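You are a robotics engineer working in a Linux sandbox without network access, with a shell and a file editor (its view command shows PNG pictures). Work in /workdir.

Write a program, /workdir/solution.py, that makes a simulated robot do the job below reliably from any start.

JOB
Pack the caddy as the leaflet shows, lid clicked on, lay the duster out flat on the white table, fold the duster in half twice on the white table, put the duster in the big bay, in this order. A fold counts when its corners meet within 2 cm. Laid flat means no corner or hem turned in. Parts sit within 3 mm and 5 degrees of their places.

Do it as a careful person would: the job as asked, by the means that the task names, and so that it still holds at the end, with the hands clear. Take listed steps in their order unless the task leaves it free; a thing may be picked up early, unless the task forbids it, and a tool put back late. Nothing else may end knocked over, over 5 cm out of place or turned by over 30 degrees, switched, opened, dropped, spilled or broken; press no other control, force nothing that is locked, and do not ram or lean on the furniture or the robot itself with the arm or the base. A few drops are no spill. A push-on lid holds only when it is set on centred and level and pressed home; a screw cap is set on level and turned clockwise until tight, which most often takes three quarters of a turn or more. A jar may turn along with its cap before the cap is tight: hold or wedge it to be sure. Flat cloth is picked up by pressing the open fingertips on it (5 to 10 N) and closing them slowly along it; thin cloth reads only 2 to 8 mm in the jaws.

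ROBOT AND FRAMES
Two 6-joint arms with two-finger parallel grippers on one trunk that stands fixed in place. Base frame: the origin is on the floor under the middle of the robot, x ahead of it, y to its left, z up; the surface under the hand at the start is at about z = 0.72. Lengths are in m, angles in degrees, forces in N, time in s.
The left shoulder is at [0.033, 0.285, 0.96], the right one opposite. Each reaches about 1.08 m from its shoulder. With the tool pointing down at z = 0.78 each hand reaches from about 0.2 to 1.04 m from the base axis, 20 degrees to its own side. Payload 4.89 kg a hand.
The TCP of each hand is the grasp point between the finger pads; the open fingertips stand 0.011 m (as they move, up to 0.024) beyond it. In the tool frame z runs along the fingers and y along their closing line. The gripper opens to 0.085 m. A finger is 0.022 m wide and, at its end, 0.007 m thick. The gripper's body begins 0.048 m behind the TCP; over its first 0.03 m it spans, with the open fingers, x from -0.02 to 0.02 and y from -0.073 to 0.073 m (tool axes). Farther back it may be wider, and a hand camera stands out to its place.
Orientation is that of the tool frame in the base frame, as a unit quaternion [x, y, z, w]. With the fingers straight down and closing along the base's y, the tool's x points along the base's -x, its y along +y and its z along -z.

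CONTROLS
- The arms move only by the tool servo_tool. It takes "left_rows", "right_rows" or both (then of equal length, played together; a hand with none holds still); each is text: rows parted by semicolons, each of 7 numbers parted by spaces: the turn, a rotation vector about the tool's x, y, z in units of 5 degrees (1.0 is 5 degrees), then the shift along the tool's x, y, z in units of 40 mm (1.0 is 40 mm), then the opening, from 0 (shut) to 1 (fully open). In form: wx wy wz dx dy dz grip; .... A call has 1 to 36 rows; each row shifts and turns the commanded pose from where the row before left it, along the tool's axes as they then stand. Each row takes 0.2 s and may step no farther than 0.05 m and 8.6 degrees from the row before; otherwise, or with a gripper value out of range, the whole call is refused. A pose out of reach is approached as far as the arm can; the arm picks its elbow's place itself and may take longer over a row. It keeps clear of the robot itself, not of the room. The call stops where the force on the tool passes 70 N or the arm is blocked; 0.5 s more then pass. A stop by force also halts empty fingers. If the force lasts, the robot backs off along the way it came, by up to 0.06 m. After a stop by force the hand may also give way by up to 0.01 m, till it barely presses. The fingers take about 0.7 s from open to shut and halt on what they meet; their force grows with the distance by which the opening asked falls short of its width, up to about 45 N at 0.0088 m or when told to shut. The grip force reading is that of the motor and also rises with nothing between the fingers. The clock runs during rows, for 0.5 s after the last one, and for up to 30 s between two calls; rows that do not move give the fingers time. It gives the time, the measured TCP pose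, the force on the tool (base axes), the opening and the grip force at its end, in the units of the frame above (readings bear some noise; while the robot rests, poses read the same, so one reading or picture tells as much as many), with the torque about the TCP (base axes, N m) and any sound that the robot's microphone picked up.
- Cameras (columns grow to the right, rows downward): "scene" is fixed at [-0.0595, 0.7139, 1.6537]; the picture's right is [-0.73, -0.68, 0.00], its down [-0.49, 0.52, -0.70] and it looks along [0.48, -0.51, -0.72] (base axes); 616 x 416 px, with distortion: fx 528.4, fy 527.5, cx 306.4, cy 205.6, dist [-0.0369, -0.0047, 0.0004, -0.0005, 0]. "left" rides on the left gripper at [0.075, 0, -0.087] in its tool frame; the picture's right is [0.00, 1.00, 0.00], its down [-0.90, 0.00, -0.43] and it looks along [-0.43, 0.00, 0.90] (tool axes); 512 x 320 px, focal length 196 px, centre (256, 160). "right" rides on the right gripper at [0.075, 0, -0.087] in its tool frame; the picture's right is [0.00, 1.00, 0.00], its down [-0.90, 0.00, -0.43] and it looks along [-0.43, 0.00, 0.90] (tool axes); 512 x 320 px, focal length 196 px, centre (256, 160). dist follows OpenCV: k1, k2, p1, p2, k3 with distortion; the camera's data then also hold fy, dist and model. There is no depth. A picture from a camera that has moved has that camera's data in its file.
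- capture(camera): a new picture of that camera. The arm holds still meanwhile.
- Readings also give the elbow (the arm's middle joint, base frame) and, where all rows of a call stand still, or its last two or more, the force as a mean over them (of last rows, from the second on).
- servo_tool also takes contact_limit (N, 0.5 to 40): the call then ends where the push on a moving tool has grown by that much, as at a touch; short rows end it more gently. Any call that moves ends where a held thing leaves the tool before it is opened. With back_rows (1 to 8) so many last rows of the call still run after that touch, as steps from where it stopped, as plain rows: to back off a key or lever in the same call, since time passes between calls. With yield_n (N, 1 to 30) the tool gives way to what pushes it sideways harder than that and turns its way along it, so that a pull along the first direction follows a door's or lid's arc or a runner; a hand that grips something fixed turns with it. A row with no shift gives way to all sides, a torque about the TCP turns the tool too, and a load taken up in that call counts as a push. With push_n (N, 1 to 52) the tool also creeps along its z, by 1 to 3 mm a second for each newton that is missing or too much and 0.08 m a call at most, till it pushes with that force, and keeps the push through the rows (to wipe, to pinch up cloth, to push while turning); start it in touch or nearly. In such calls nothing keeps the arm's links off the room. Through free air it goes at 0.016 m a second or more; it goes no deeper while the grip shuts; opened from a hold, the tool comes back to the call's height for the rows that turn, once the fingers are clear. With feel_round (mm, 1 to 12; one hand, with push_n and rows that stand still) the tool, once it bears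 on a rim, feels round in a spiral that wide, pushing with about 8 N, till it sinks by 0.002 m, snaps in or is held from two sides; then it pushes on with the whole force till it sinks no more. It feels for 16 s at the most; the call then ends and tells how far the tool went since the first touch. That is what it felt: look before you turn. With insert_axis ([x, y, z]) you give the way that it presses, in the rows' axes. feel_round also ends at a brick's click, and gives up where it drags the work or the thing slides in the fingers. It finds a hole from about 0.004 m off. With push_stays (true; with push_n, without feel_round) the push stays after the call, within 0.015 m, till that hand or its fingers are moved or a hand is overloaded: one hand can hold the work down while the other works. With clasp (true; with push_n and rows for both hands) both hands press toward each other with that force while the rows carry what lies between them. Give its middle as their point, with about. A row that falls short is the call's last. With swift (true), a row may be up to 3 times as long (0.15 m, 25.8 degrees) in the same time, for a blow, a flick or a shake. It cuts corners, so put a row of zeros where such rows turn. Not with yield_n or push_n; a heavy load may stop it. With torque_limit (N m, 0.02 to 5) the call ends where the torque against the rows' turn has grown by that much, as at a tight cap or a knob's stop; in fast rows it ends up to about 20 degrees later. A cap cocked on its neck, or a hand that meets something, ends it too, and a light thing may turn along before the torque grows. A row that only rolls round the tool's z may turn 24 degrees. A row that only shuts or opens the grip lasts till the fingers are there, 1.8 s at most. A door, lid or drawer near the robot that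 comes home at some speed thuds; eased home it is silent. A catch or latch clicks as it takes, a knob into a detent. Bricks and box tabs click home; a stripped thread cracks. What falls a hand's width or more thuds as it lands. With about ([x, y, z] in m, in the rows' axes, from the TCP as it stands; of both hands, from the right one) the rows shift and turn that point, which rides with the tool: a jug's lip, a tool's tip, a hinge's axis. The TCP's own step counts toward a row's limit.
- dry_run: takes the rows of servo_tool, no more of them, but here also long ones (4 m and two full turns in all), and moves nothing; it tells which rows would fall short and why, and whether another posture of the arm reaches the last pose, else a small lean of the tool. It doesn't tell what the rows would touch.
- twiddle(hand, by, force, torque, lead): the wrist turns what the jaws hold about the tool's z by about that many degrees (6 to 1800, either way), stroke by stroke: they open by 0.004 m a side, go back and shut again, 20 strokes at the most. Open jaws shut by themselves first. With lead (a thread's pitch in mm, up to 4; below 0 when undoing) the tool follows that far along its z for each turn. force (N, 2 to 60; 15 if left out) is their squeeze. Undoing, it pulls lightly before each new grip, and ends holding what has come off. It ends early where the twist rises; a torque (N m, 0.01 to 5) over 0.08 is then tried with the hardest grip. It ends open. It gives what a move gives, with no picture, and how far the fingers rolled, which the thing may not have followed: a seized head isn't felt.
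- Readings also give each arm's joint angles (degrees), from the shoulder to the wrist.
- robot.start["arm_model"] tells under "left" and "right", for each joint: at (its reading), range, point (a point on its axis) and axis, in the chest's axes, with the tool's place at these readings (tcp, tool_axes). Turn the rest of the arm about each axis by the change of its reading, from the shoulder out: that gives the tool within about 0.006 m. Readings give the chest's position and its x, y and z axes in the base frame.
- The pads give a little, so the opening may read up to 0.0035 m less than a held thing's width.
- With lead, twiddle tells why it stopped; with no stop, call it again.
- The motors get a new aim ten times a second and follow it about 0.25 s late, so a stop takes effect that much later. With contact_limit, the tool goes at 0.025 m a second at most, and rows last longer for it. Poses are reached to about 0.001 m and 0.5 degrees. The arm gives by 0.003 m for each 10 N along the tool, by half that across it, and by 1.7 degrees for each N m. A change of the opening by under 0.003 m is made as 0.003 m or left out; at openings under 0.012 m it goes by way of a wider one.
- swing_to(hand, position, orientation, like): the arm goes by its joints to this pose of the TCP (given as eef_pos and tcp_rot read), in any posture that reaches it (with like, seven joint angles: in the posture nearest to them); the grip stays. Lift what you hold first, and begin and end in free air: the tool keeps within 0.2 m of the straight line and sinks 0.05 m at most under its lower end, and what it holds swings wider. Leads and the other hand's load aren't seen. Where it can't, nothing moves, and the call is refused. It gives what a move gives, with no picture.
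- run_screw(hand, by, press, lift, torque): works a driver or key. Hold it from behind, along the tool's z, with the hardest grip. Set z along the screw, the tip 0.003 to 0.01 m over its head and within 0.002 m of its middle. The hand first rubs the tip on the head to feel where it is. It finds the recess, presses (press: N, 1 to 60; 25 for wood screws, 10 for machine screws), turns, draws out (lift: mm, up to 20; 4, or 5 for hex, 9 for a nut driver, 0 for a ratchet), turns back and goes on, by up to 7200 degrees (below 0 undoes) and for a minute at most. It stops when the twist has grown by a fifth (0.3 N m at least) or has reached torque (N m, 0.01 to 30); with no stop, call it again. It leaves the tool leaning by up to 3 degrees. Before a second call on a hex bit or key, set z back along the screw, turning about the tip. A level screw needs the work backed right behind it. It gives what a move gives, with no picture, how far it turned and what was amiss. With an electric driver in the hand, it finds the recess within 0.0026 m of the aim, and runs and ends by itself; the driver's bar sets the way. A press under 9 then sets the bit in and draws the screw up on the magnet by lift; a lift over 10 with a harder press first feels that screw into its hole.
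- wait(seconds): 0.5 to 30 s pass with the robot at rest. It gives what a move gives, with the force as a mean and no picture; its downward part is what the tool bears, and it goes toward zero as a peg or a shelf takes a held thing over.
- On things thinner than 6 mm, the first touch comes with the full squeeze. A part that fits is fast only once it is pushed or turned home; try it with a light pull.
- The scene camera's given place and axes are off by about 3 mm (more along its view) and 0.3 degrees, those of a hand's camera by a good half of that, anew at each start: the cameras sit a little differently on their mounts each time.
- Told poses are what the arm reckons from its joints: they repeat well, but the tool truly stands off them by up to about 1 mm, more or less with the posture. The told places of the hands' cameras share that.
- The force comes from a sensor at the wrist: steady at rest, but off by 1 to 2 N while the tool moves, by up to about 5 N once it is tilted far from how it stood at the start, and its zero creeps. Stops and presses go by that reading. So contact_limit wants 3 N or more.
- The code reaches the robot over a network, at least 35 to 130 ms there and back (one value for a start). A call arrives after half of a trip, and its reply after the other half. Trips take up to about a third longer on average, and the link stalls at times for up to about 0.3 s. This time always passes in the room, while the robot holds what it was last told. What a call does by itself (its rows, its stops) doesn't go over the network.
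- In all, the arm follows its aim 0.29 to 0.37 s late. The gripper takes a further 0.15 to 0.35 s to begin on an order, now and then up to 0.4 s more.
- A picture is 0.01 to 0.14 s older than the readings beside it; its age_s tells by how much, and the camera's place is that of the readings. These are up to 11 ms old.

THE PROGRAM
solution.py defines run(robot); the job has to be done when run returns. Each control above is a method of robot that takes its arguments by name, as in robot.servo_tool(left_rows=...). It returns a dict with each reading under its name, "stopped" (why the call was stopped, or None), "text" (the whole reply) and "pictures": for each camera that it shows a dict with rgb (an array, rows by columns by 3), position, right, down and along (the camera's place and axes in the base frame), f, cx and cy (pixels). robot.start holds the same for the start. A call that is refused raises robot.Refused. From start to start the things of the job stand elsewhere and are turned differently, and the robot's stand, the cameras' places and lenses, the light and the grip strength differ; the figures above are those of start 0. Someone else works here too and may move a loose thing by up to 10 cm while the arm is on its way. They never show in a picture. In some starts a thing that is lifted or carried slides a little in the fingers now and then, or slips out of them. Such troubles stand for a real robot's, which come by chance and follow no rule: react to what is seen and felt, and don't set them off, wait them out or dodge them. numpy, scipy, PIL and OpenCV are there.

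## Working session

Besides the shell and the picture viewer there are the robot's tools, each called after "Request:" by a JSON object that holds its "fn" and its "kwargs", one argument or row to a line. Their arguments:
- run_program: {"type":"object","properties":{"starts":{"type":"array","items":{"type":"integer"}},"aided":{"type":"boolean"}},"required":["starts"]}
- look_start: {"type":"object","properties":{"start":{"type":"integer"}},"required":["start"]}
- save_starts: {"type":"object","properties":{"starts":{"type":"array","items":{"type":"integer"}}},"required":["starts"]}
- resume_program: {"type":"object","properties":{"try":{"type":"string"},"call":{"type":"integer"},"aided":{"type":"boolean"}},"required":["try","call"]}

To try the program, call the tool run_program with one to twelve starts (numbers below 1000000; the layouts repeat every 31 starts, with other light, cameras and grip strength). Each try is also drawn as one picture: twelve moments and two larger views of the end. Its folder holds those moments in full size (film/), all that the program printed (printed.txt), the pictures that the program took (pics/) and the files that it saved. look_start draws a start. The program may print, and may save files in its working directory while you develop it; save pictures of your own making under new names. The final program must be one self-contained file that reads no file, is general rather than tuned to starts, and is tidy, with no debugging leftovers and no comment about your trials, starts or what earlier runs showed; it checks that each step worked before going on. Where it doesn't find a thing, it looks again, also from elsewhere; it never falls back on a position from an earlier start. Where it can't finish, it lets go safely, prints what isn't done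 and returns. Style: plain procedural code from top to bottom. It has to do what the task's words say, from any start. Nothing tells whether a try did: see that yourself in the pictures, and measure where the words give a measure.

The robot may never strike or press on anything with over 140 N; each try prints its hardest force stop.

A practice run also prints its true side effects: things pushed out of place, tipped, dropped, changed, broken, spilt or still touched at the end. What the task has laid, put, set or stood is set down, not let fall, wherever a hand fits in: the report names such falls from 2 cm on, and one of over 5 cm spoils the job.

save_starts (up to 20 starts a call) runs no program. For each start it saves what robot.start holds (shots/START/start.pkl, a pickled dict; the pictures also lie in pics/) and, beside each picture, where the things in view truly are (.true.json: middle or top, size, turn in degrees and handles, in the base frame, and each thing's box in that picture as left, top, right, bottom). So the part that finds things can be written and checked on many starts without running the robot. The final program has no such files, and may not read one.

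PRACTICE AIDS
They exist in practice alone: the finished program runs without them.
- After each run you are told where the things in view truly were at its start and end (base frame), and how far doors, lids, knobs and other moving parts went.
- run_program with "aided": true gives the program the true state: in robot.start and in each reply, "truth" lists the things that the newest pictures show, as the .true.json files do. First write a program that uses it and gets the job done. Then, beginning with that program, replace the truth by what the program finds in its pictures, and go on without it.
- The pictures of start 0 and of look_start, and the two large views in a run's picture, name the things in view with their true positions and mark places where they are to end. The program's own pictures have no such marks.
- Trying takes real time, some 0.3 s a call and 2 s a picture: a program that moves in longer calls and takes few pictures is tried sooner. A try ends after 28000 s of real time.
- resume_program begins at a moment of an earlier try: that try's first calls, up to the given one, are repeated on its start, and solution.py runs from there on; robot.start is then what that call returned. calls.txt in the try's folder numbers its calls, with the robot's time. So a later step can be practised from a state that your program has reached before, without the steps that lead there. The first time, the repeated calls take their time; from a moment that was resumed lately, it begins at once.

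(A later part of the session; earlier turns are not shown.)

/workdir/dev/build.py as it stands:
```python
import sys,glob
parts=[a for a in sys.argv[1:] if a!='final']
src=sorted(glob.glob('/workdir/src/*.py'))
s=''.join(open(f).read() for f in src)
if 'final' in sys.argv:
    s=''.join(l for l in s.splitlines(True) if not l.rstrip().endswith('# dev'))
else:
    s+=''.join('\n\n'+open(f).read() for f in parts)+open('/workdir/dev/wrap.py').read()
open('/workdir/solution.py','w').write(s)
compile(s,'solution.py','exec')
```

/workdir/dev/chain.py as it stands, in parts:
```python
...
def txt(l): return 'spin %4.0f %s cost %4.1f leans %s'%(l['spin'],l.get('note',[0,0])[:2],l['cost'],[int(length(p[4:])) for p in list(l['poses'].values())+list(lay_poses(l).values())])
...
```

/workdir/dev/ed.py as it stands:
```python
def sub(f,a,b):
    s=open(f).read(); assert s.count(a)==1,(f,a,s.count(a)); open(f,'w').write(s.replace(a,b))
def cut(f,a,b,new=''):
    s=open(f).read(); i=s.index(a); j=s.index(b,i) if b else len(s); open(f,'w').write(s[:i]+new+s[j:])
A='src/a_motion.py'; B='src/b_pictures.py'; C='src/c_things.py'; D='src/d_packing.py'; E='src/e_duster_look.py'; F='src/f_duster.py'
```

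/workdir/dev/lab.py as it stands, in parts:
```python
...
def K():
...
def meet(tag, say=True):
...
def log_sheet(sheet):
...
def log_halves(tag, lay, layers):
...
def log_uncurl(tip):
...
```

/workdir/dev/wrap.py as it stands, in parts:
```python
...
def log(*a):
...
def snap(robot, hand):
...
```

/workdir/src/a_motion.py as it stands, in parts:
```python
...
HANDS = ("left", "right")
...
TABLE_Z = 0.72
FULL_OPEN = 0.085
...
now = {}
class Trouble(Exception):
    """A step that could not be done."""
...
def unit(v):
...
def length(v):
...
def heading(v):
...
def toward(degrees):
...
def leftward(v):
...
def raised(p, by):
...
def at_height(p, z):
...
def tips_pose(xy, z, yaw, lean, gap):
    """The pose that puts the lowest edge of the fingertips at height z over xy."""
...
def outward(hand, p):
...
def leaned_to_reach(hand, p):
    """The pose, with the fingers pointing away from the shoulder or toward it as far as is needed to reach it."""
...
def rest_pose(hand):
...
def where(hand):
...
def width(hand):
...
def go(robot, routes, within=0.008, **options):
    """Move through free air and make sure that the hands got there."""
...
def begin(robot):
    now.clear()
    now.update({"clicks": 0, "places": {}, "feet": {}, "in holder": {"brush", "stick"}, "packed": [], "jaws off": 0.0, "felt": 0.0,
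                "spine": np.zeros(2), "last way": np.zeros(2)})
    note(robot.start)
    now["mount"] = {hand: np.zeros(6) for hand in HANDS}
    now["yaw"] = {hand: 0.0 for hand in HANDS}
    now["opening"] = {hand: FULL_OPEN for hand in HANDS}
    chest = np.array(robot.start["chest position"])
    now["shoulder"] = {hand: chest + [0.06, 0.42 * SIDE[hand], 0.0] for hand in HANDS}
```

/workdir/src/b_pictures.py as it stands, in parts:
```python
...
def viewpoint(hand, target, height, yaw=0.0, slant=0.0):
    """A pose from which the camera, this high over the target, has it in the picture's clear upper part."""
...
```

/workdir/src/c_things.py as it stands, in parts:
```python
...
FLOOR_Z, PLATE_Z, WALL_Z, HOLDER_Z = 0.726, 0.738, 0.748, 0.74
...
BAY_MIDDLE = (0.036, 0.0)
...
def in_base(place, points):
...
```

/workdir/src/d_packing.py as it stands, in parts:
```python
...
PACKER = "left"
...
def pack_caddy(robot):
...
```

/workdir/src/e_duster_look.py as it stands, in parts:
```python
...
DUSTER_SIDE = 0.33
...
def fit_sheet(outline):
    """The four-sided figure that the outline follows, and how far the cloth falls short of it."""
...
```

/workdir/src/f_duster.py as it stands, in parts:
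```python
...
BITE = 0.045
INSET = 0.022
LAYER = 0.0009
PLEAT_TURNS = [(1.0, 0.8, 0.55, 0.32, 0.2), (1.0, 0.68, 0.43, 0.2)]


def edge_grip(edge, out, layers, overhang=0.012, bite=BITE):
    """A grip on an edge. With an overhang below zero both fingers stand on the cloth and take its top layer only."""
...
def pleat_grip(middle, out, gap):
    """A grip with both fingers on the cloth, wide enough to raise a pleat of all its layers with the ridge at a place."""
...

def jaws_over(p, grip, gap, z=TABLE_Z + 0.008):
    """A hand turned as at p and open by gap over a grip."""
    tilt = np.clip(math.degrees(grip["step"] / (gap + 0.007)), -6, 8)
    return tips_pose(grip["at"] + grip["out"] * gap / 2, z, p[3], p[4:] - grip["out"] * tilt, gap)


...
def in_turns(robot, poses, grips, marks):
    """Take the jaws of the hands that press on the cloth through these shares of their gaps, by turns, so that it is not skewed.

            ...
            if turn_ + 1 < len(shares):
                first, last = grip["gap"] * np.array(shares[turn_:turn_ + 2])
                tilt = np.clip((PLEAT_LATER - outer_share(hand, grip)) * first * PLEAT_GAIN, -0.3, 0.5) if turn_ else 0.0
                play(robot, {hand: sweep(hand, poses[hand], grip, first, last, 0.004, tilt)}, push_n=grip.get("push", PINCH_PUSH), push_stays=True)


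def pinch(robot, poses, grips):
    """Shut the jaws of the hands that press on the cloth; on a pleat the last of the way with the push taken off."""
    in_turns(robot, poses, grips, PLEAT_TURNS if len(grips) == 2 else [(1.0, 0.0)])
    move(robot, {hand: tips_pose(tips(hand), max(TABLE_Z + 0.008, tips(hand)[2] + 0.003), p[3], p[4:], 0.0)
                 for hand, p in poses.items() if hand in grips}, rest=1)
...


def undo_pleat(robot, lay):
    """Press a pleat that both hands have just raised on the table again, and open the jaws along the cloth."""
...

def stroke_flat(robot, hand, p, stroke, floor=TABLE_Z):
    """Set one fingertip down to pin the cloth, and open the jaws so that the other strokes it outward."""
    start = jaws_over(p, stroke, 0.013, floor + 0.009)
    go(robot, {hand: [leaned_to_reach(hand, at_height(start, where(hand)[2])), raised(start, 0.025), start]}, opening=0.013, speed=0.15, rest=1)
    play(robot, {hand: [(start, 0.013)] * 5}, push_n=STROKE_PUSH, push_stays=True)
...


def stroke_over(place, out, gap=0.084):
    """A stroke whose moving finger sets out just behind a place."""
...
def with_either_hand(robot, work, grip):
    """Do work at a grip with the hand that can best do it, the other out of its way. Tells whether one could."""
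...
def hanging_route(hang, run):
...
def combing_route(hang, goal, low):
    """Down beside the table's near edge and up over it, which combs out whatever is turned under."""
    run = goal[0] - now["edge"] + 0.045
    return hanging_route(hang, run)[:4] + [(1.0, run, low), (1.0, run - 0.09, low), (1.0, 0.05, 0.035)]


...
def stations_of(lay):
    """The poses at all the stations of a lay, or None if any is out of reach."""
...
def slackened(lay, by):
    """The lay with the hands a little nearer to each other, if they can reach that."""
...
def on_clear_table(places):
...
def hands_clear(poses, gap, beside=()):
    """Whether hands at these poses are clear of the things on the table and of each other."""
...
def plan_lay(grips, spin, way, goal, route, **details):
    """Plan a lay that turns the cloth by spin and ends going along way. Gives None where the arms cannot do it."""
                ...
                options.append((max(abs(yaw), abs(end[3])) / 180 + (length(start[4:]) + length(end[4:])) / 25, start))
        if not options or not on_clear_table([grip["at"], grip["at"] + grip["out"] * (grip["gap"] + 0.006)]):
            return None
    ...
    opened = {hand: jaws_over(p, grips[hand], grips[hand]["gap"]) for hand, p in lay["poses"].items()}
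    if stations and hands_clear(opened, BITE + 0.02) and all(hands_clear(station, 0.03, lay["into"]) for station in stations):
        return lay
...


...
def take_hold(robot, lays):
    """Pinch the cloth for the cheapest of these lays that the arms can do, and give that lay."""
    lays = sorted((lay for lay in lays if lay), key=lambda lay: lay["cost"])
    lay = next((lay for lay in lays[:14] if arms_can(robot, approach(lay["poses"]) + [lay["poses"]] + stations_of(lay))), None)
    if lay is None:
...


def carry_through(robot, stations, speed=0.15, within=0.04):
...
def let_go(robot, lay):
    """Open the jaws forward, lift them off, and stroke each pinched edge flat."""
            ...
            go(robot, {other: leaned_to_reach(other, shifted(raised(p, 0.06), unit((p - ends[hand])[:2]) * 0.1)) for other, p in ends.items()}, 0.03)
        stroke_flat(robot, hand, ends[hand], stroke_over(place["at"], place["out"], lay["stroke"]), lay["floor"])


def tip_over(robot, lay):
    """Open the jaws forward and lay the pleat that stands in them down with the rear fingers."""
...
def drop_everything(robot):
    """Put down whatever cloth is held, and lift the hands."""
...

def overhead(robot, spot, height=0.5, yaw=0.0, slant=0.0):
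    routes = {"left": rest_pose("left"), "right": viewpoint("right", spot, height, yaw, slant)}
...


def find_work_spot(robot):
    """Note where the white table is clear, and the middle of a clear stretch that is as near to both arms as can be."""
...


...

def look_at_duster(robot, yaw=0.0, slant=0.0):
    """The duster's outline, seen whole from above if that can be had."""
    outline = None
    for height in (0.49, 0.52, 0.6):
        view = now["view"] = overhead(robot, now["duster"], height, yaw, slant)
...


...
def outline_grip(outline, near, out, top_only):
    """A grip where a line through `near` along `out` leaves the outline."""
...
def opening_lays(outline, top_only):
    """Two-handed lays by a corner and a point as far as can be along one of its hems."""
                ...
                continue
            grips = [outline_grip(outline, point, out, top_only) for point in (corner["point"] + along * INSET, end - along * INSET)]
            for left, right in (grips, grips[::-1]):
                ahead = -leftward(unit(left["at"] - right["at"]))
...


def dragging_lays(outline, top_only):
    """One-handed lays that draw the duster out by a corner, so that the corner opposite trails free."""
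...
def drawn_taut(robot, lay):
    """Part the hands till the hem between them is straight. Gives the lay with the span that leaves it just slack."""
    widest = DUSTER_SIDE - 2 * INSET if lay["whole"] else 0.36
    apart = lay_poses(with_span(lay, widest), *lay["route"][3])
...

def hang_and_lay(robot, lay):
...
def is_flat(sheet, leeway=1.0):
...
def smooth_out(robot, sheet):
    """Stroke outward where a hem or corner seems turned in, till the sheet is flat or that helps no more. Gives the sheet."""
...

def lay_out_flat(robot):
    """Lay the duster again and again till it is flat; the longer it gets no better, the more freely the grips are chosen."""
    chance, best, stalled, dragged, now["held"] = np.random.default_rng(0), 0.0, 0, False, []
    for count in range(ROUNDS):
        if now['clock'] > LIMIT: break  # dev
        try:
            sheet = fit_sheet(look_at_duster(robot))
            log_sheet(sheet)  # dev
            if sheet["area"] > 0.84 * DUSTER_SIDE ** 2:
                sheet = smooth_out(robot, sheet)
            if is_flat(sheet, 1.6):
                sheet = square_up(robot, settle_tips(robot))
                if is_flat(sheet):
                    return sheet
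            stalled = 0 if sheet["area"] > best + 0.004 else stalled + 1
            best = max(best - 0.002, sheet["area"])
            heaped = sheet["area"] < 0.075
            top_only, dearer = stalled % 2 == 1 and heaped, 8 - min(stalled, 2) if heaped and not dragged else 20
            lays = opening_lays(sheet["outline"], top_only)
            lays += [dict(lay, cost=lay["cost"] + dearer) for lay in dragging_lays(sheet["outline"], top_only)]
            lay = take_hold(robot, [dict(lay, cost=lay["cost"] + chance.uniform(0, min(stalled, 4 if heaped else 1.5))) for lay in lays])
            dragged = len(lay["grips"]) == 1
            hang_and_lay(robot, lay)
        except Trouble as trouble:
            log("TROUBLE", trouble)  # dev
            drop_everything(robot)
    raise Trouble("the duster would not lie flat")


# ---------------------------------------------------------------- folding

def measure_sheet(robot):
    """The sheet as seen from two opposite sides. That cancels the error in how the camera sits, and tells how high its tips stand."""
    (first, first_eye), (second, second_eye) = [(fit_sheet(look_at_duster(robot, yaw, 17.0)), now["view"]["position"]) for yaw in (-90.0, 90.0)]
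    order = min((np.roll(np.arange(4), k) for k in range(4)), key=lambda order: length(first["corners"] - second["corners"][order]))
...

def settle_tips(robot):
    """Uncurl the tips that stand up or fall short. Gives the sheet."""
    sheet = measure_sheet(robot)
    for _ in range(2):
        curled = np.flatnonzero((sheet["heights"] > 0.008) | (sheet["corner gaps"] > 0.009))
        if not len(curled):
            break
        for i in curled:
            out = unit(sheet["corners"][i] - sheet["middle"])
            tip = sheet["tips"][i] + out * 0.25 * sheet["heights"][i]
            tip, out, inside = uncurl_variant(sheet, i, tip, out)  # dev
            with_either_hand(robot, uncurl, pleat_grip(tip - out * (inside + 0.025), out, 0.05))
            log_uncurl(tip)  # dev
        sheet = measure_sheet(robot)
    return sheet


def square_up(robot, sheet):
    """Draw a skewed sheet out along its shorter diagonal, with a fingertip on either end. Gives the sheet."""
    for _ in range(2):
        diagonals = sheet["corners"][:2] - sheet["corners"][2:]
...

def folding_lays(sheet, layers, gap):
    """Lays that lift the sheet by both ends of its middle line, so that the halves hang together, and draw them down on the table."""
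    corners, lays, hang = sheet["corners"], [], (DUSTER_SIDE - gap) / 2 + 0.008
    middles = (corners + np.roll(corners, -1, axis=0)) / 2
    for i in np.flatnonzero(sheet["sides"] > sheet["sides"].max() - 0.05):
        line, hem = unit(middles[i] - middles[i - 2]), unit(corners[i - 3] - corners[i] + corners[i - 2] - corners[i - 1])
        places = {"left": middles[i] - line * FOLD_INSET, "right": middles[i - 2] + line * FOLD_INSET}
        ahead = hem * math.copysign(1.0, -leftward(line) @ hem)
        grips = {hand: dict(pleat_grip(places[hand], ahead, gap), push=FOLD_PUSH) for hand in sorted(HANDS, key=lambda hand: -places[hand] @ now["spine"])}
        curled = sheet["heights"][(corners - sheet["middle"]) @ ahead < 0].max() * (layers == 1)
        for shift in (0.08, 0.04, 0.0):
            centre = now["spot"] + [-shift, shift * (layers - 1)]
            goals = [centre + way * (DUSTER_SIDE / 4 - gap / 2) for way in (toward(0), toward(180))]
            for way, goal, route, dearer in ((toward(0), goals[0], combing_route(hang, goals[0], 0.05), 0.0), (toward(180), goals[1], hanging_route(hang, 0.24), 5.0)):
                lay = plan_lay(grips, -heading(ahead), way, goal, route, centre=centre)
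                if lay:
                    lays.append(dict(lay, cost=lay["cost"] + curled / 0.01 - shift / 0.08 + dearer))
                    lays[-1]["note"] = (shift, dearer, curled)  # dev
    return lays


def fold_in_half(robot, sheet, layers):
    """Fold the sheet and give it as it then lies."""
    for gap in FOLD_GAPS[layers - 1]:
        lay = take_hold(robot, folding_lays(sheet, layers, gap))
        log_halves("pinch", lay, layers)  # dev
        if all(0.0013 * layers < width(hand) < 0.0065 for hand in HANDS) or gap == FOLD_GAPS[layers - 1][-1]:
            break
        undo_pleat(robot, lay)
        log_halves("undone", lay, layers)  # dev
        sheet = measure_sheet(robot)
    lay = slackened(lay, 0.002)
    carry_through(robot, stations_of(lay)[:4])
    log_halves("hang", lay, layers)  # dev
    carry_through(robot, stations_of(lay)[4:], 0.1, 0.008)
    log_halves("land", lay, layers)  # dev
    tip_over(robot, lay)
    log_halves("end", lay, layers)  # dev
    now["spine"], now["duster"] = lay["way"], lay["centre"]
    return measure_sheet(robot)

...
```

```bash
cd /workdir; cp src/f_duster.py dev/f_057.py; cat > /tmp/e1.py <<'E'
import sys; sys.path.insert(0,'dev')
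from ed import *
sub(F,'''INSET = 0.022
LAYER''','''INSET = 0.022
CORNER_INSET = 0.012
LAYER''')
sub(F,'''PLEAT_TURNS = [(1.0, 0.8, 0.55, 0.32, 0.2), (1.0, 0.68, 0.43, 0.2)]
''','''PLEAT_TURNS = [(1.0, 0.8, 0.55, 0.32, 0.2), (1.0, 0.68, 0.43, 0.2)]
CREASE_TURNS = [(1.0, 0.75, 0.3, 0.65, 1.03), (1.0, 0.55, 0.3, 1.03)]
''')
sub(F,'''def jaws_over(p, grip, gap, z=TABLE_Z + 0.008):
    """A hand turned as at p and open by gap over a grip."""
    tilt = np.clip(math.degrees(grip["step"] / (gap + 0.007)), -6, 8)
    return tips_pose(grip["at"] + grip["out"] * gap / 2, z, p[3], p[4:] - grip["out"] * tilt, gap)
''','''def jaws_over(p, grip, gap):
    """A hand turned as at p and open by gap over a grip."""
    tilt = np.clip(math.degrees(grip["step"] / (gap + 0.007)), -6, 8)
    return tips_pose(grip["at"] + grip["out"] * gap / 2, grip.get("floor", TABLE_Z) + 0.008, p[3], p[4:] - grip["out"] * tilt, gap)
''')
sub(F,'''    in_turns(robot, poses, grips, PLEAT_TURNS if len(grips) == 2 else [(1.0, 0.0)])
''','''    if all(grip.get("crease") for grip in grips.values()):
        in_turns(robot, poses, grips, CREASE_TURNS)
    in_turns(robot, poses, grips, PLEAT_TURNS if len(grips) == 2 else [(1.0, 0.0)])
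''')
sub(F,'''                first, last = grip["gap"] * np.array(shares[turn_:turn_ + 2])
''','''                first, last = np.minimum(FULL_OPEN, grip["gap"] * np.array(shares[turn_:turn_ + 2]))
''')
sub(F,'''def stroke_flat(robot, hand, p, stroke, floor=TABLE_Z):
    """Set one fingertip down to pin the cloth, and open the jaws so that the other strokes it outward."""
    start = jaws_over(p, stroke, 0.013, floor + 0.009)
''','''def stroke_flat(robot, hand, p, stroke):
    """Set one fingertip down to pin the cloth, and open the jaws so that the other strokes it outward."""
    start = raised(jaws_over(p, stroke, 0.013), 0.001)
''')
sub(F,'''stroke_over(place["at"], place["out"], lay["stroke"]), lay["floor"])''','''dict(stroke_over(place["at"], place["out"], lay["stroke"]), floor=lay["floor"]))''')
sub(F,'''(1.0, run - 0.09, low), (1.0, 0.05, 0.035)]''','''(1.0, run - 0.09, low), (1.0, 0.05, min(low, 0.035))]''')
sub(F,'''        if not options or not on_clear_table([grip["at"], grip["at"] + grip["out"] * (grip["gap"] + 0.006)]):''',
'''        if not options or not ("floor" in grip or on_clear_table([grip["at"], grip["at"] + grip["out"] * (grip["gap"] + 0.006)])):''')
sub(F,'''hands_clear(opened, BITE + 0.02) and''','''hands_clear(opened, BITE + 0.02, lay["into"]) and''')
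sub(F,'''lay["poses"]) + [lay["poses"]] + stations_of(lay))), None)''','''lay["poses"]) + [lay["poses"]] + stations_of(lay))), None)''')
# looking
cut(F,'def overhead(','def find_work_spot','''def overhead(robot, spot, height=0.5, yaw=0.0, slant=0.0, hand="right"):
    routes = {other: viewpoint(hand, spot, height, yaw, slant) if other == hand else rest_pose(other) for other in HANDS}
    go(robot, {other: [leaned_to_reach(other, at_height(where(other), max(where(other)[2], min(p[2], 0.92)))), p] for other, p in routes.items()},
       0.03, opening=FULL_OPEN, rest=2)
    return snap(robot, hand)


''')
sub(F,'''def look_at_duster(robot, yaw=0.0, slant=0.0):
    """The duster's outline, seen whole from above if that can be had."""
    outline = None
    for height in (0.49, 0.52, 0.6):''','''def look_at_duster(robot, yaw=0.0, slant=0.0, nearest=0.49):
    """The duster's outline, seen whole from above if that can be had."""
    outline = None
    for height in (nearest, nearest + 0.03, 0.6):''')
sub(F,'''def measure_sheet(robot):''','''def measure_sheet(robot, folds=0):''')
sub(F,'''look_at_duster(robot, yaw, 17.0)), now["view"]["position"]) for yaw in (-90.0, 90.0)]''','''look_at_duster(robot, yaw, 17.0, (0.49, 0.39, 0.27)[folds])), now["view"]["position"])
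                                                for yaw in (-90.0, 90.0)]''')
# opening lays
sub(F,'''            grips = [outline_grip(outline, point, out, top_only) for point in (corner["point"] + along * INSET, end - along * INSET)]
''','''            inset = CORNER_INSET if whole else INSET
            grips = [outline_grip(outline, point, out, top_only) for point in (corner["point"] + along * inset, end - along * inset)]
''')
sub(F,'''widest = DUSTER_SIDE - 2 * INSET if''','''widest = DUSTER_SIDE - 2 * CORNER_INSET - 0.002 if''')
cut(F,'def lay_out_flat','# ---------------------------------------------------------------- folding','''def lay_out_flat(robot):
    """Lay the duster again and again till it is flat; the longer it gets no better, the more freely the grips are chosen."""
    best, stalled, dragged, nearly, now["held"] = 0.0, 0, False, 0, []
    for _ in range(ROUNDS):
        if now['clock'] > LIMIT: break  # dev
        try:
            sheet = fit_sheet(look_at_duster(robot))
            log_sheet(sheet)  # dev
            if sheet["area"] > 0.84 * DUSTER_SIDE ** 2:
                sheet = smooth_out(robot, sheet)
            if is_flat(sheet, 1.9):
                sheet, nearly = settle_tips(robot), nearly + 1
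                if is_flat(sheet, max(1.0, nearly / 3)):
                    return square_up(robot, sheet)
            stalled = 0 if sheet["area"] > best + 0.004 else stalled + 1
            best = max(best - 0.002, sheet["area"])
            heaped = sheet["area"] < 0.075
            top_only = stalled % 2 == 1 and heaped
            dearer = 20 if not heaped else -8 if stalled % 5 in (2, 3) else 20 if dragged else 8 - min(stalled, 2)
            lays = opening_lays(sheet["outline"], top_only)
            lays += [dict(lay, cost=lay["cost"] + dearer) for lay in dragging_lays(sheet["outline"], top_only)]
            lay = take_hold(robot, [dict(lay, cost=lay["cost"] + now["chance"].uniform(0, min(stalled, 4 if heaped else 1.5))) for lay in lays])
            dragged = len(lay["grips"]) == 1
            hang_and_lay(robot, lay)
        except Trouble as trouble:
            log("TROUBLE", trouble)  # dev
            drop_everything(robot)
    raise Trouble("the duster would not lie flat")


''')
cut(F,'def settle_tips','def square_up','''def settle_tips(robot):
    """Stroke out the tips that fall short, and uncurl those that stand up. Gives the sheet."""
    sheet = measure_sheet(robot)
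    for stroking in (True, False, False):
        curled = np.flatnonzero(sheet["corner gaps"] > 0.0105 if stroking else sheet["heights"] > 0.009)
        for i in curled:
            out = unit(sheet["corners"][i] - sheet["middle"])
            tip = sheet["tips"][i] + out * 0.25 * sheet["heights"][i]
            now['uncurl'] = (int(stroking), K(), sheet['middle'])  # dev
            if stroking:
                with_either_hand(robot, stroke_flat, stroke_over(sheet["corners"][i] - out * 2 * sheet["corner gaps"][i], out))
            else:
                with_either_hand(robot, uncurl, pleat_grip(tip - out * 0.046, out, 0.05))
            log_uncurl(tip)  # dev
        if len(curled):
            sheet = measure_sheet(robot)
    return sheet


''')
cut(F,'def folding_lays',None,'''def folding_lays(sheet, layers, gap):
    """Lays that lift the sheet by both ends of its middle line, so that the halves hang together, and draw them down on the table."""
    corners, lays, hang = sheet["corners"], [], (DUSTER_SIDE - gap) / 2 + 0.008
    middles = (corners + np.roll(corners, -1, axis=0)) / 2
    for i in np.flatnonzero(sheet["sides"] > sheet["sides"].max() - 0.05):
        line, hem = unit(middles[i] - middles[i - 2]), unit(corners[i - 3] - corners[i] + corners[i - 2] - corners[i - 1])
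        places = {"left": middles[i] - line * FOLD_INSET, "right": middles[i - 2] + line * FOLD_INSET}
        ahead = hem * math.copysign(1.0, -leftward(line) @ hem)
        grips = {hand: dict(pleat_grip(places[hand], ahead, gap), push=FOLD_PUSH[layers - 1], crease=layers == 2 and CREASE)
                 for hand in sorted(HANDS, key=lambda hand: -places[hand] @ now["spine"])}
        curled = sheet["heights"][(corners - sheet["middle"]) @ ahead < 0].max() * (layers == 1)
        for shift in (0.08, 0.04, 0.0):
            for way, dearer in ((toward(0), 0.0), (toward(180), 5.0)):
                centre = now["spot"] - [shift, 0.0]
                if layers == 2:
                    line_of_bay = in_base(now["places"]["caddy"], BAY_MIDDLE)[0] - way[0] * (shift + 0.02)
                    centre = now["spot"] + [np.clip(line_of_bay - now["spot"][0], -0.11, 0.11), 0.06]
                goal = centre + way * (DUSTER_SIDE / 4 - gap / 2)
                route = combing_route(hang, goal, FOLD_LOW) if way[0] > 0 else hanging_route(hang, 0.24)
                lay = plan_lay(grips, -heading(ahead), way, goal, route, centre=centre)
                if lay:
                    lays.append(dict(lay, cost=lay["cost"] + curled / 0.01 - shift / 0.08 + dearer))
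                    lays[-1]["note"] = (shift, dearer, curled)  # dev
    return lays


def fold_in_half(robot, sheet, layers):
    """Fold the sheet and give it as it then lies. The jaws tell whether the pleat holds every layer, and none of them crumpled."""
    for gap in FOLD_GAPS[layers - 1]:
        lay = take_hold(robot, folding_lays(sheet, layers, gap))
        log_halves("pinch", lay, layers)  # dev
        by_spine, by_hems = (width(hand) for hand in lay["grips"])
        if (by_hems > 0.0035 * (layers - 1) and max(by_spine, by_hems) < 0.0033 * layers) or gap == FOLD_GAPS[layers - 1][-1]:
            break
        undo_pleat(robot, lay)
        log_halves("undone", lay, layers)  # dev
        sheet = measure_sheet(robot, layers - 1)
    lay = slackened(lay, 0.002)
    carry_through(robot, stations_of(lay)[:4])
    log_halves("hang", lay, layers)  # dev
    carry_through(robot, stations_of(lay)[4:], 0.1, 0.008)
    log_halves("land", lay, layers)  # dev
    tip_over(robot, lay)
    log_halves("end", lay, layers)  # dev
    now["spine"], now["duster"] = lay["way"], lay["centre"]
    return measure_sheet(robot, layers)


# ---------------------------------------------------------------- into the bay

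def put_in_bay(robot, sheet):
    """Take the folded duster by its last fold, turn it on the table, and trail it over the wall into the bay."""
    caddy, corners = now["places"]["caddy"], sheet["corners"]
    middles = (corners + np.roll(corners, -1, axis=0)) / 2
    i = np.argmax(middles @ now["spine"])
    out, way = -leftward(unit(corners[i - 3] - corners[i])), toward(caddy[2] + 90)
    grip = dict(edge_grip(middles[i], out, 4, BAY_OVERHANG, BAY_BITE), push=BAY_PUSH)
    hang = (grip["at"] - middles[i - 2]) @ out
    goal = in_base(caddy, BAY_MIDDLE) + way * ((grip["at"] - sheet["middle"]) @ out + BAY_FURTHER)
    run, wall = (goal - grip["at"]) @ way, (goal - in_base(caddy, BAY_MIDDLE)) @ way + 0.1
    route = [(share, run * share - ahead, 0.005) for share, ahead in ((0.15, 0.008), (0.4, 0.04), (0.7, 0.085), (1.0, 0.13))]
    route += [(1.0, run - 0.16, 0.04), (1.0, wall - 0.04, 0.04), (1.0, 0.04, 0.028)]
    if HUNG:
        route = [(0.0, -0.02, 0.06), (0.0, 0.0, hang + 0.04), (0.5, wall / 2, hang + 0.04), (1.0, wall + 0.03, hang + 0.02), (1.0, wall + 0.02, hang + 0.006),
                 (1.0, wall - 0.025, hang - 0.004), (1.0, wall - 0.065, hang * 0.6), (1.0, 0.03, 0.03)]
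    lay = take_hold(robot, [plan_lay({PACKER: grip}, heading(way) - heading(out), way, goal, route, floor=FLOOR_Z, into=["caddy"])])
    log_halves("pinch", lay, 2)  # dev
    carry_through(robot, stations_of(lay)[:4], 0.08)
    snap(robot, PACKER); log_halves("turn", lay, 2)  # dev
    carry_through(robot, stations_of(lay)[4:], 0.09, 0.008)
    snap(robot, PACKER); log_halves("land", lay, 2)  # dev
    let_go(robot, dict(lay, stroke=0.078))
    log_halves("end", lay, 2)  # dev


def look_in_bay(robot):
    spot = in_base(now["places"]["caddy"], BAY_MIDDLE)
    return [overhead(robot, spot, 0.3, yaw, 12.0, PACKER) for yaw in (-90.0, 0.0)]


def take_from_bay(robot):
    """Lift the duster out of the bay by its top layer and lay it on the table."""
    caddy, lays = now["places"]["caddy"], []
    way = toward(caddy[2] - 90)
    grip = dict(pleat_grip(in_base(caddy, BAY_MIDDLE), -way, 0.05), floor=FLOOR_Z + 0.008)
    for further in (0.12, 0.04, -0.04, -0.12):
        route = [(0.0, 0.0, 0.2), (0.0, 0.0, 0.36), (0.5, 0.1, 0.36), (1.0, 0.2, 0.33), (1.0, 0.13, 0.2)]
        lays.append(plan_lay({PACKER: grip}, 0.0, way, now["spot"] + way * further, route, into=["caddy"]))
    lay = take_hold(robot, [dict(lay, cost=cost) for cost, lay in enumerate(lays) if lay])
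    carry_through(robot, stations_of(lay))
    now["duster"] = now["spot"]
    drop_everything(robot)
''')
sub(A,'''"last way": np.zeros(2)})''','''"last way": np.zeros(2), "chance": np.random.default_rng(0)})''')
E
python3 /tmp/e1.py
cat >> dev/lab.py <<'E'
FOLD_PUSH = (12, 12); CREASE = True; FOLD_LOW = 0.016; HUNG = False; BAY_FURTHER = 0.012; ROUNDS = 30
FOLD_GAPS = ((0.07, 0.072), (0.07, 0.0701, 0.078, 0.066))
def spread(n):
    k = K(); d = sorted(length(k[i] - k[j]) for i in range(4) for j in range(i))
    return d[1] if n == 1 else d[-1]
E
cat > dev/x4.py <<'E'
def run(robot):
    global LIMIT, FOLD_PUSH, CREASE, FOLD_LOW, HUNG, CORNER_INSET
    begin(robot)
    seed = int(robot.start['pictures']['scene']['rgb'].astype(int).sum()); R = np.random.default_rng(seed)
    LIMIT = 740
    pack_caddy(robot)
    find_work_spot(robot)
    while now['clock'] < LIMIT - 60:
        FOLD_PUSH = (12, int(R.choice([12, 17]))); CREASE = bool(R.random() < 0.65); FOLD_LOW = float(R.choice([0.015, 0.028])); HUNG = bool(R.random() < 0.35)
        log('PARAMS', 'push', FOLD_PUSH[1], 'crease', int(CREASE), 'low', FOLD_LOW, 'hung', int(HUNG))
        try: sheet = lay_out_flat(robot)
        except Trouble as t: log('TROUBLE', t); return
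        meet('flat', False)
        try:
            sheet = fold_in_half(robot, sheet, 1); meet('fold1', False)
            if spread(1) > 0.03: continue
            sheet = fold_in_half(robot, sheet, 2); meet('fold2', False)
            if spread(2) > 0.035: continue
            put_in_bay(robot, sheet); meet('bay')
            look_in_bay(robot)
            if now['clock'] < LIMIT - 100: take_from_bay(robot)
        except Trouble as t:
            log('TROUBLE', t); drop_everything(robot)
E
python3 dev/build.py dev/lab.py dev/x4.py; cat dev/chain.py
```

```text
from env import *
import env, time
rng=np.random.default_rng(0)
def sheet_of(c):
    c=np.array(c); c=c if signed_area(c)>0 else c[::-1]
    return {'heights':np.zeros(4),'corners':c,'middle':c.mean(0),'sides':np.linalg.norm(np.roll(c,-1,0)-c,axis=1)}
def box(c,a,b): return sheet_of(c+np.array([[-1,-1],[1,-1],[1,1],[-1,1]])*[a,b]+rng.normal(0,.002,(4,2)))
def txt(l): return 'spin %4.0f %s cost %4.1f leans %s'%(l['spin'],l.get('note',[0,0])[:2],l['cost'],[int(length(p[4:])) for p in list(l['poses'].values())+list(lay_poses(l).values())])
class X(Exception): pass
def take_hold(r,lays): raise X([l for l in lays if l])
env.take_hold=take_hold
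for tx,ty,hx,hy in ((.517,-.06,.01,.1),(.617,-.06,.03,.1),(.667,-.01,.02,.03),(.717,-.06,-.04,.12),(.767,-.01,-.01,.08),(.767,.14,-.08,.06),(.817,-.06,0,.04),(.817,-.01,0,.04),(.817,.14,.05,.04),(.867,.04,.01,.1),(.867,.04,.01,.04)):
    caddy=np.array([tx-.109,ty+.27,0.]); now['packed']=list(PARTS); now['places']={}; note_caddy(caddy); now['feet']={n:PARTS[n]['rest'] for n in PARTS}; now['places']['holder']=np.array([tx+hx,ty+hy,10.])
    grid=make_grid([tx-.304,ty-.595],[tx+.304,ty+.14],0.005); P=grid_places(grid); now['clear']=(grid,~((abs(P[...,0]-tx-hx)<.05)&(abs(P[...,1]-ty-hy)<.03)))
    spot=np.array([max(.47,tx-.304+.21),ty+hy-.03-.22]); now['spot']=spot; t0=time.time()
    s=box(spot,.165,.165); out='%.3f %.2f '%(tx,ty)
    for n in (1,2):
        now['edge']=tx-.304; now['spine']=np.array([n-1.,0]); L=folding_lays(s,n,0.07)
        if not L: out+=' NO FOLD'; break
        l=min(L,key=lambda l:l['cost']); out+=' | (%d) '%len(L)+txt(l); s=box(l['centre'],.0825,.165/n); now['spine']=l['way']
    else:
        try: env.put_in_bay(None,s)
        except X as e: L=e.args[0]; out+=' | (%d) '%len(L)+(txt(min(L,key=lambda l:l['cost'])) if L else '')
    print(out,'%.1fs'%(time.time()-t0))
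```

```bash
cd /workdir/dev; python3 - <<'E'
s=open('chain.py').read()
s=s.replace('''        try: env.put_in_bay(None,s)
        except X as e: L=e.args[0]; out+=' | (%d) '%len(L)+(txt(min(L,key=lambda l:l['cost'])) if L else '')
''','''        for env.HUNG in (0,1):
            try: env.put_in_bay(None,s)
            except X as e: L=e.args[0]; out+=' | (%d) '%len(L)+(txt(min(L,key=lambda l:l['cost']))[-15:] if L else '')
        try: env.take_from_bay(None)
        except X as e: out+=' | out %d'%len(e.args[0])
''').replace("'spin %4.0f %s cost %4.1f leans %s'%(l['spin'],l.get('note',[0,0])[:2],l['cost'],","'%s leans %s'%(l.get('note',[0,0])[:2],")
open('chain.py','w').write(s)
E
python3 chain.py
```

```text
0.517 -0.06  | (9) (0.04, 5.0) leans [0, 0, 0, 0] | (6) (0.08, 0.0) leans [10, 10, 10, 10] | (1) 0] leans [0, 0] | (1) 0] leans [0, 0] | out 4 0.5s
0.617 -0.06  | (18) (0.08, 0.0) leans [0, 0, 0, 0] | (6) (0.08, 0.0) leans [10, 10, 10, 10] | (1) 0] leans [0, 0] | (1) 0] leans [0, 0] | out 4 0.6s
0.667 -0.01  | (18) (0.08, 0.0) leans [0, 0, 0, 0] | (6) (0.08, 0.0) leans [10, 10, 10, 10] | (1) 0] leans [0, 0] | (1) 0] leans [0, 0] | out 4 0.6s
0.717 -0.06  | (18) (0.08, 0.0) leans [0, 0, 0, 0] | (6) (0.08, 0.0) leans [10, 10, 10, 10] | (1) 0] leans [0, 0] | (1) 0] leans [0, 0] | out 4 0.5s
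0.767 -0.01  | (18) (0.08, 0.0) leans [0, 0, 0, 0] | (6) (0.08, 0.0) leans [10, 10, 10, 10] | (1) 0] leans [0, 0] | (1) 0] leans [0, 0] | out 4 0.5s
0.767 0.14  | (18) (0.08, 0.0) leans [0, 0, 0, 0] | (12) (0.08, 0.0) leans [10, 10, 10, 10] | (1) 0] leans [0, 0] | (1) 0] leans [0, 0] | out 4 0.6s
0.817 -0.06  | (12) (0.08, 0.0) leans [0, 0, 0, 0] | (4) (0.08, 0.0) leans [14, 10, 10, 10] | (1) 0] leans [0, 0] | (1) 0] leans [0, 0] | out 2 0.5s
0.817 -0.01  | (12) (0.08, 0.0) leans [0, 0, 0, 0] | (5) (0.08, 0.0) leans [0, 10, 10, 10] | (1) 0] leans [0, 0] | (1) 0] leans [0, 0] | out 3 0.5s
0.817 0.14  | (18) (0.08, 0.0) leans [0, 0, 0, 0] | (12) (0.08, 0.0) leans [10, 10, 10, 10] | (1) 0] leans [0, 0] | (1) 0] leans [0, 0] | out 4 0.6s
0.867 0.04  | (18) (0.08, 0.0) leans [0, 0, 0, 0] | (5) (0.08, 0.0) leans [5, 10, 10, 10] | (1) 0] leans [0, 0] | (1) 0] leans [0, 0] | out 4 0.7s
0.867 0.04  | (12) (0.08, 0.0) leans [0, 0, 0, 0] | (4) (0.08, 0.0) leans [4, 10, 10, 10] | (1) 0] leans [0, 0] | (1) 0] leans [0, 0] | out 3 0.6s
```

```bash
cd /workdir; python3 - <<'E'
import sys; sys.path.insert(0,'dev')
from ed import *
sub(F,'''[(1.0, run - 0.16, 0.04), (1.0, wall - 0.04, 0.04), (1.0, 0.04, 0.028)]''','''[(1.0, run - 0.17, 0.055), (1.0, wall - 0.045, 0.055), (1.0, 0.045, 0.03)]''')
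E
python3 dev/build.py dev/lab.py dev/x4.py
```

```text
(no output)
```

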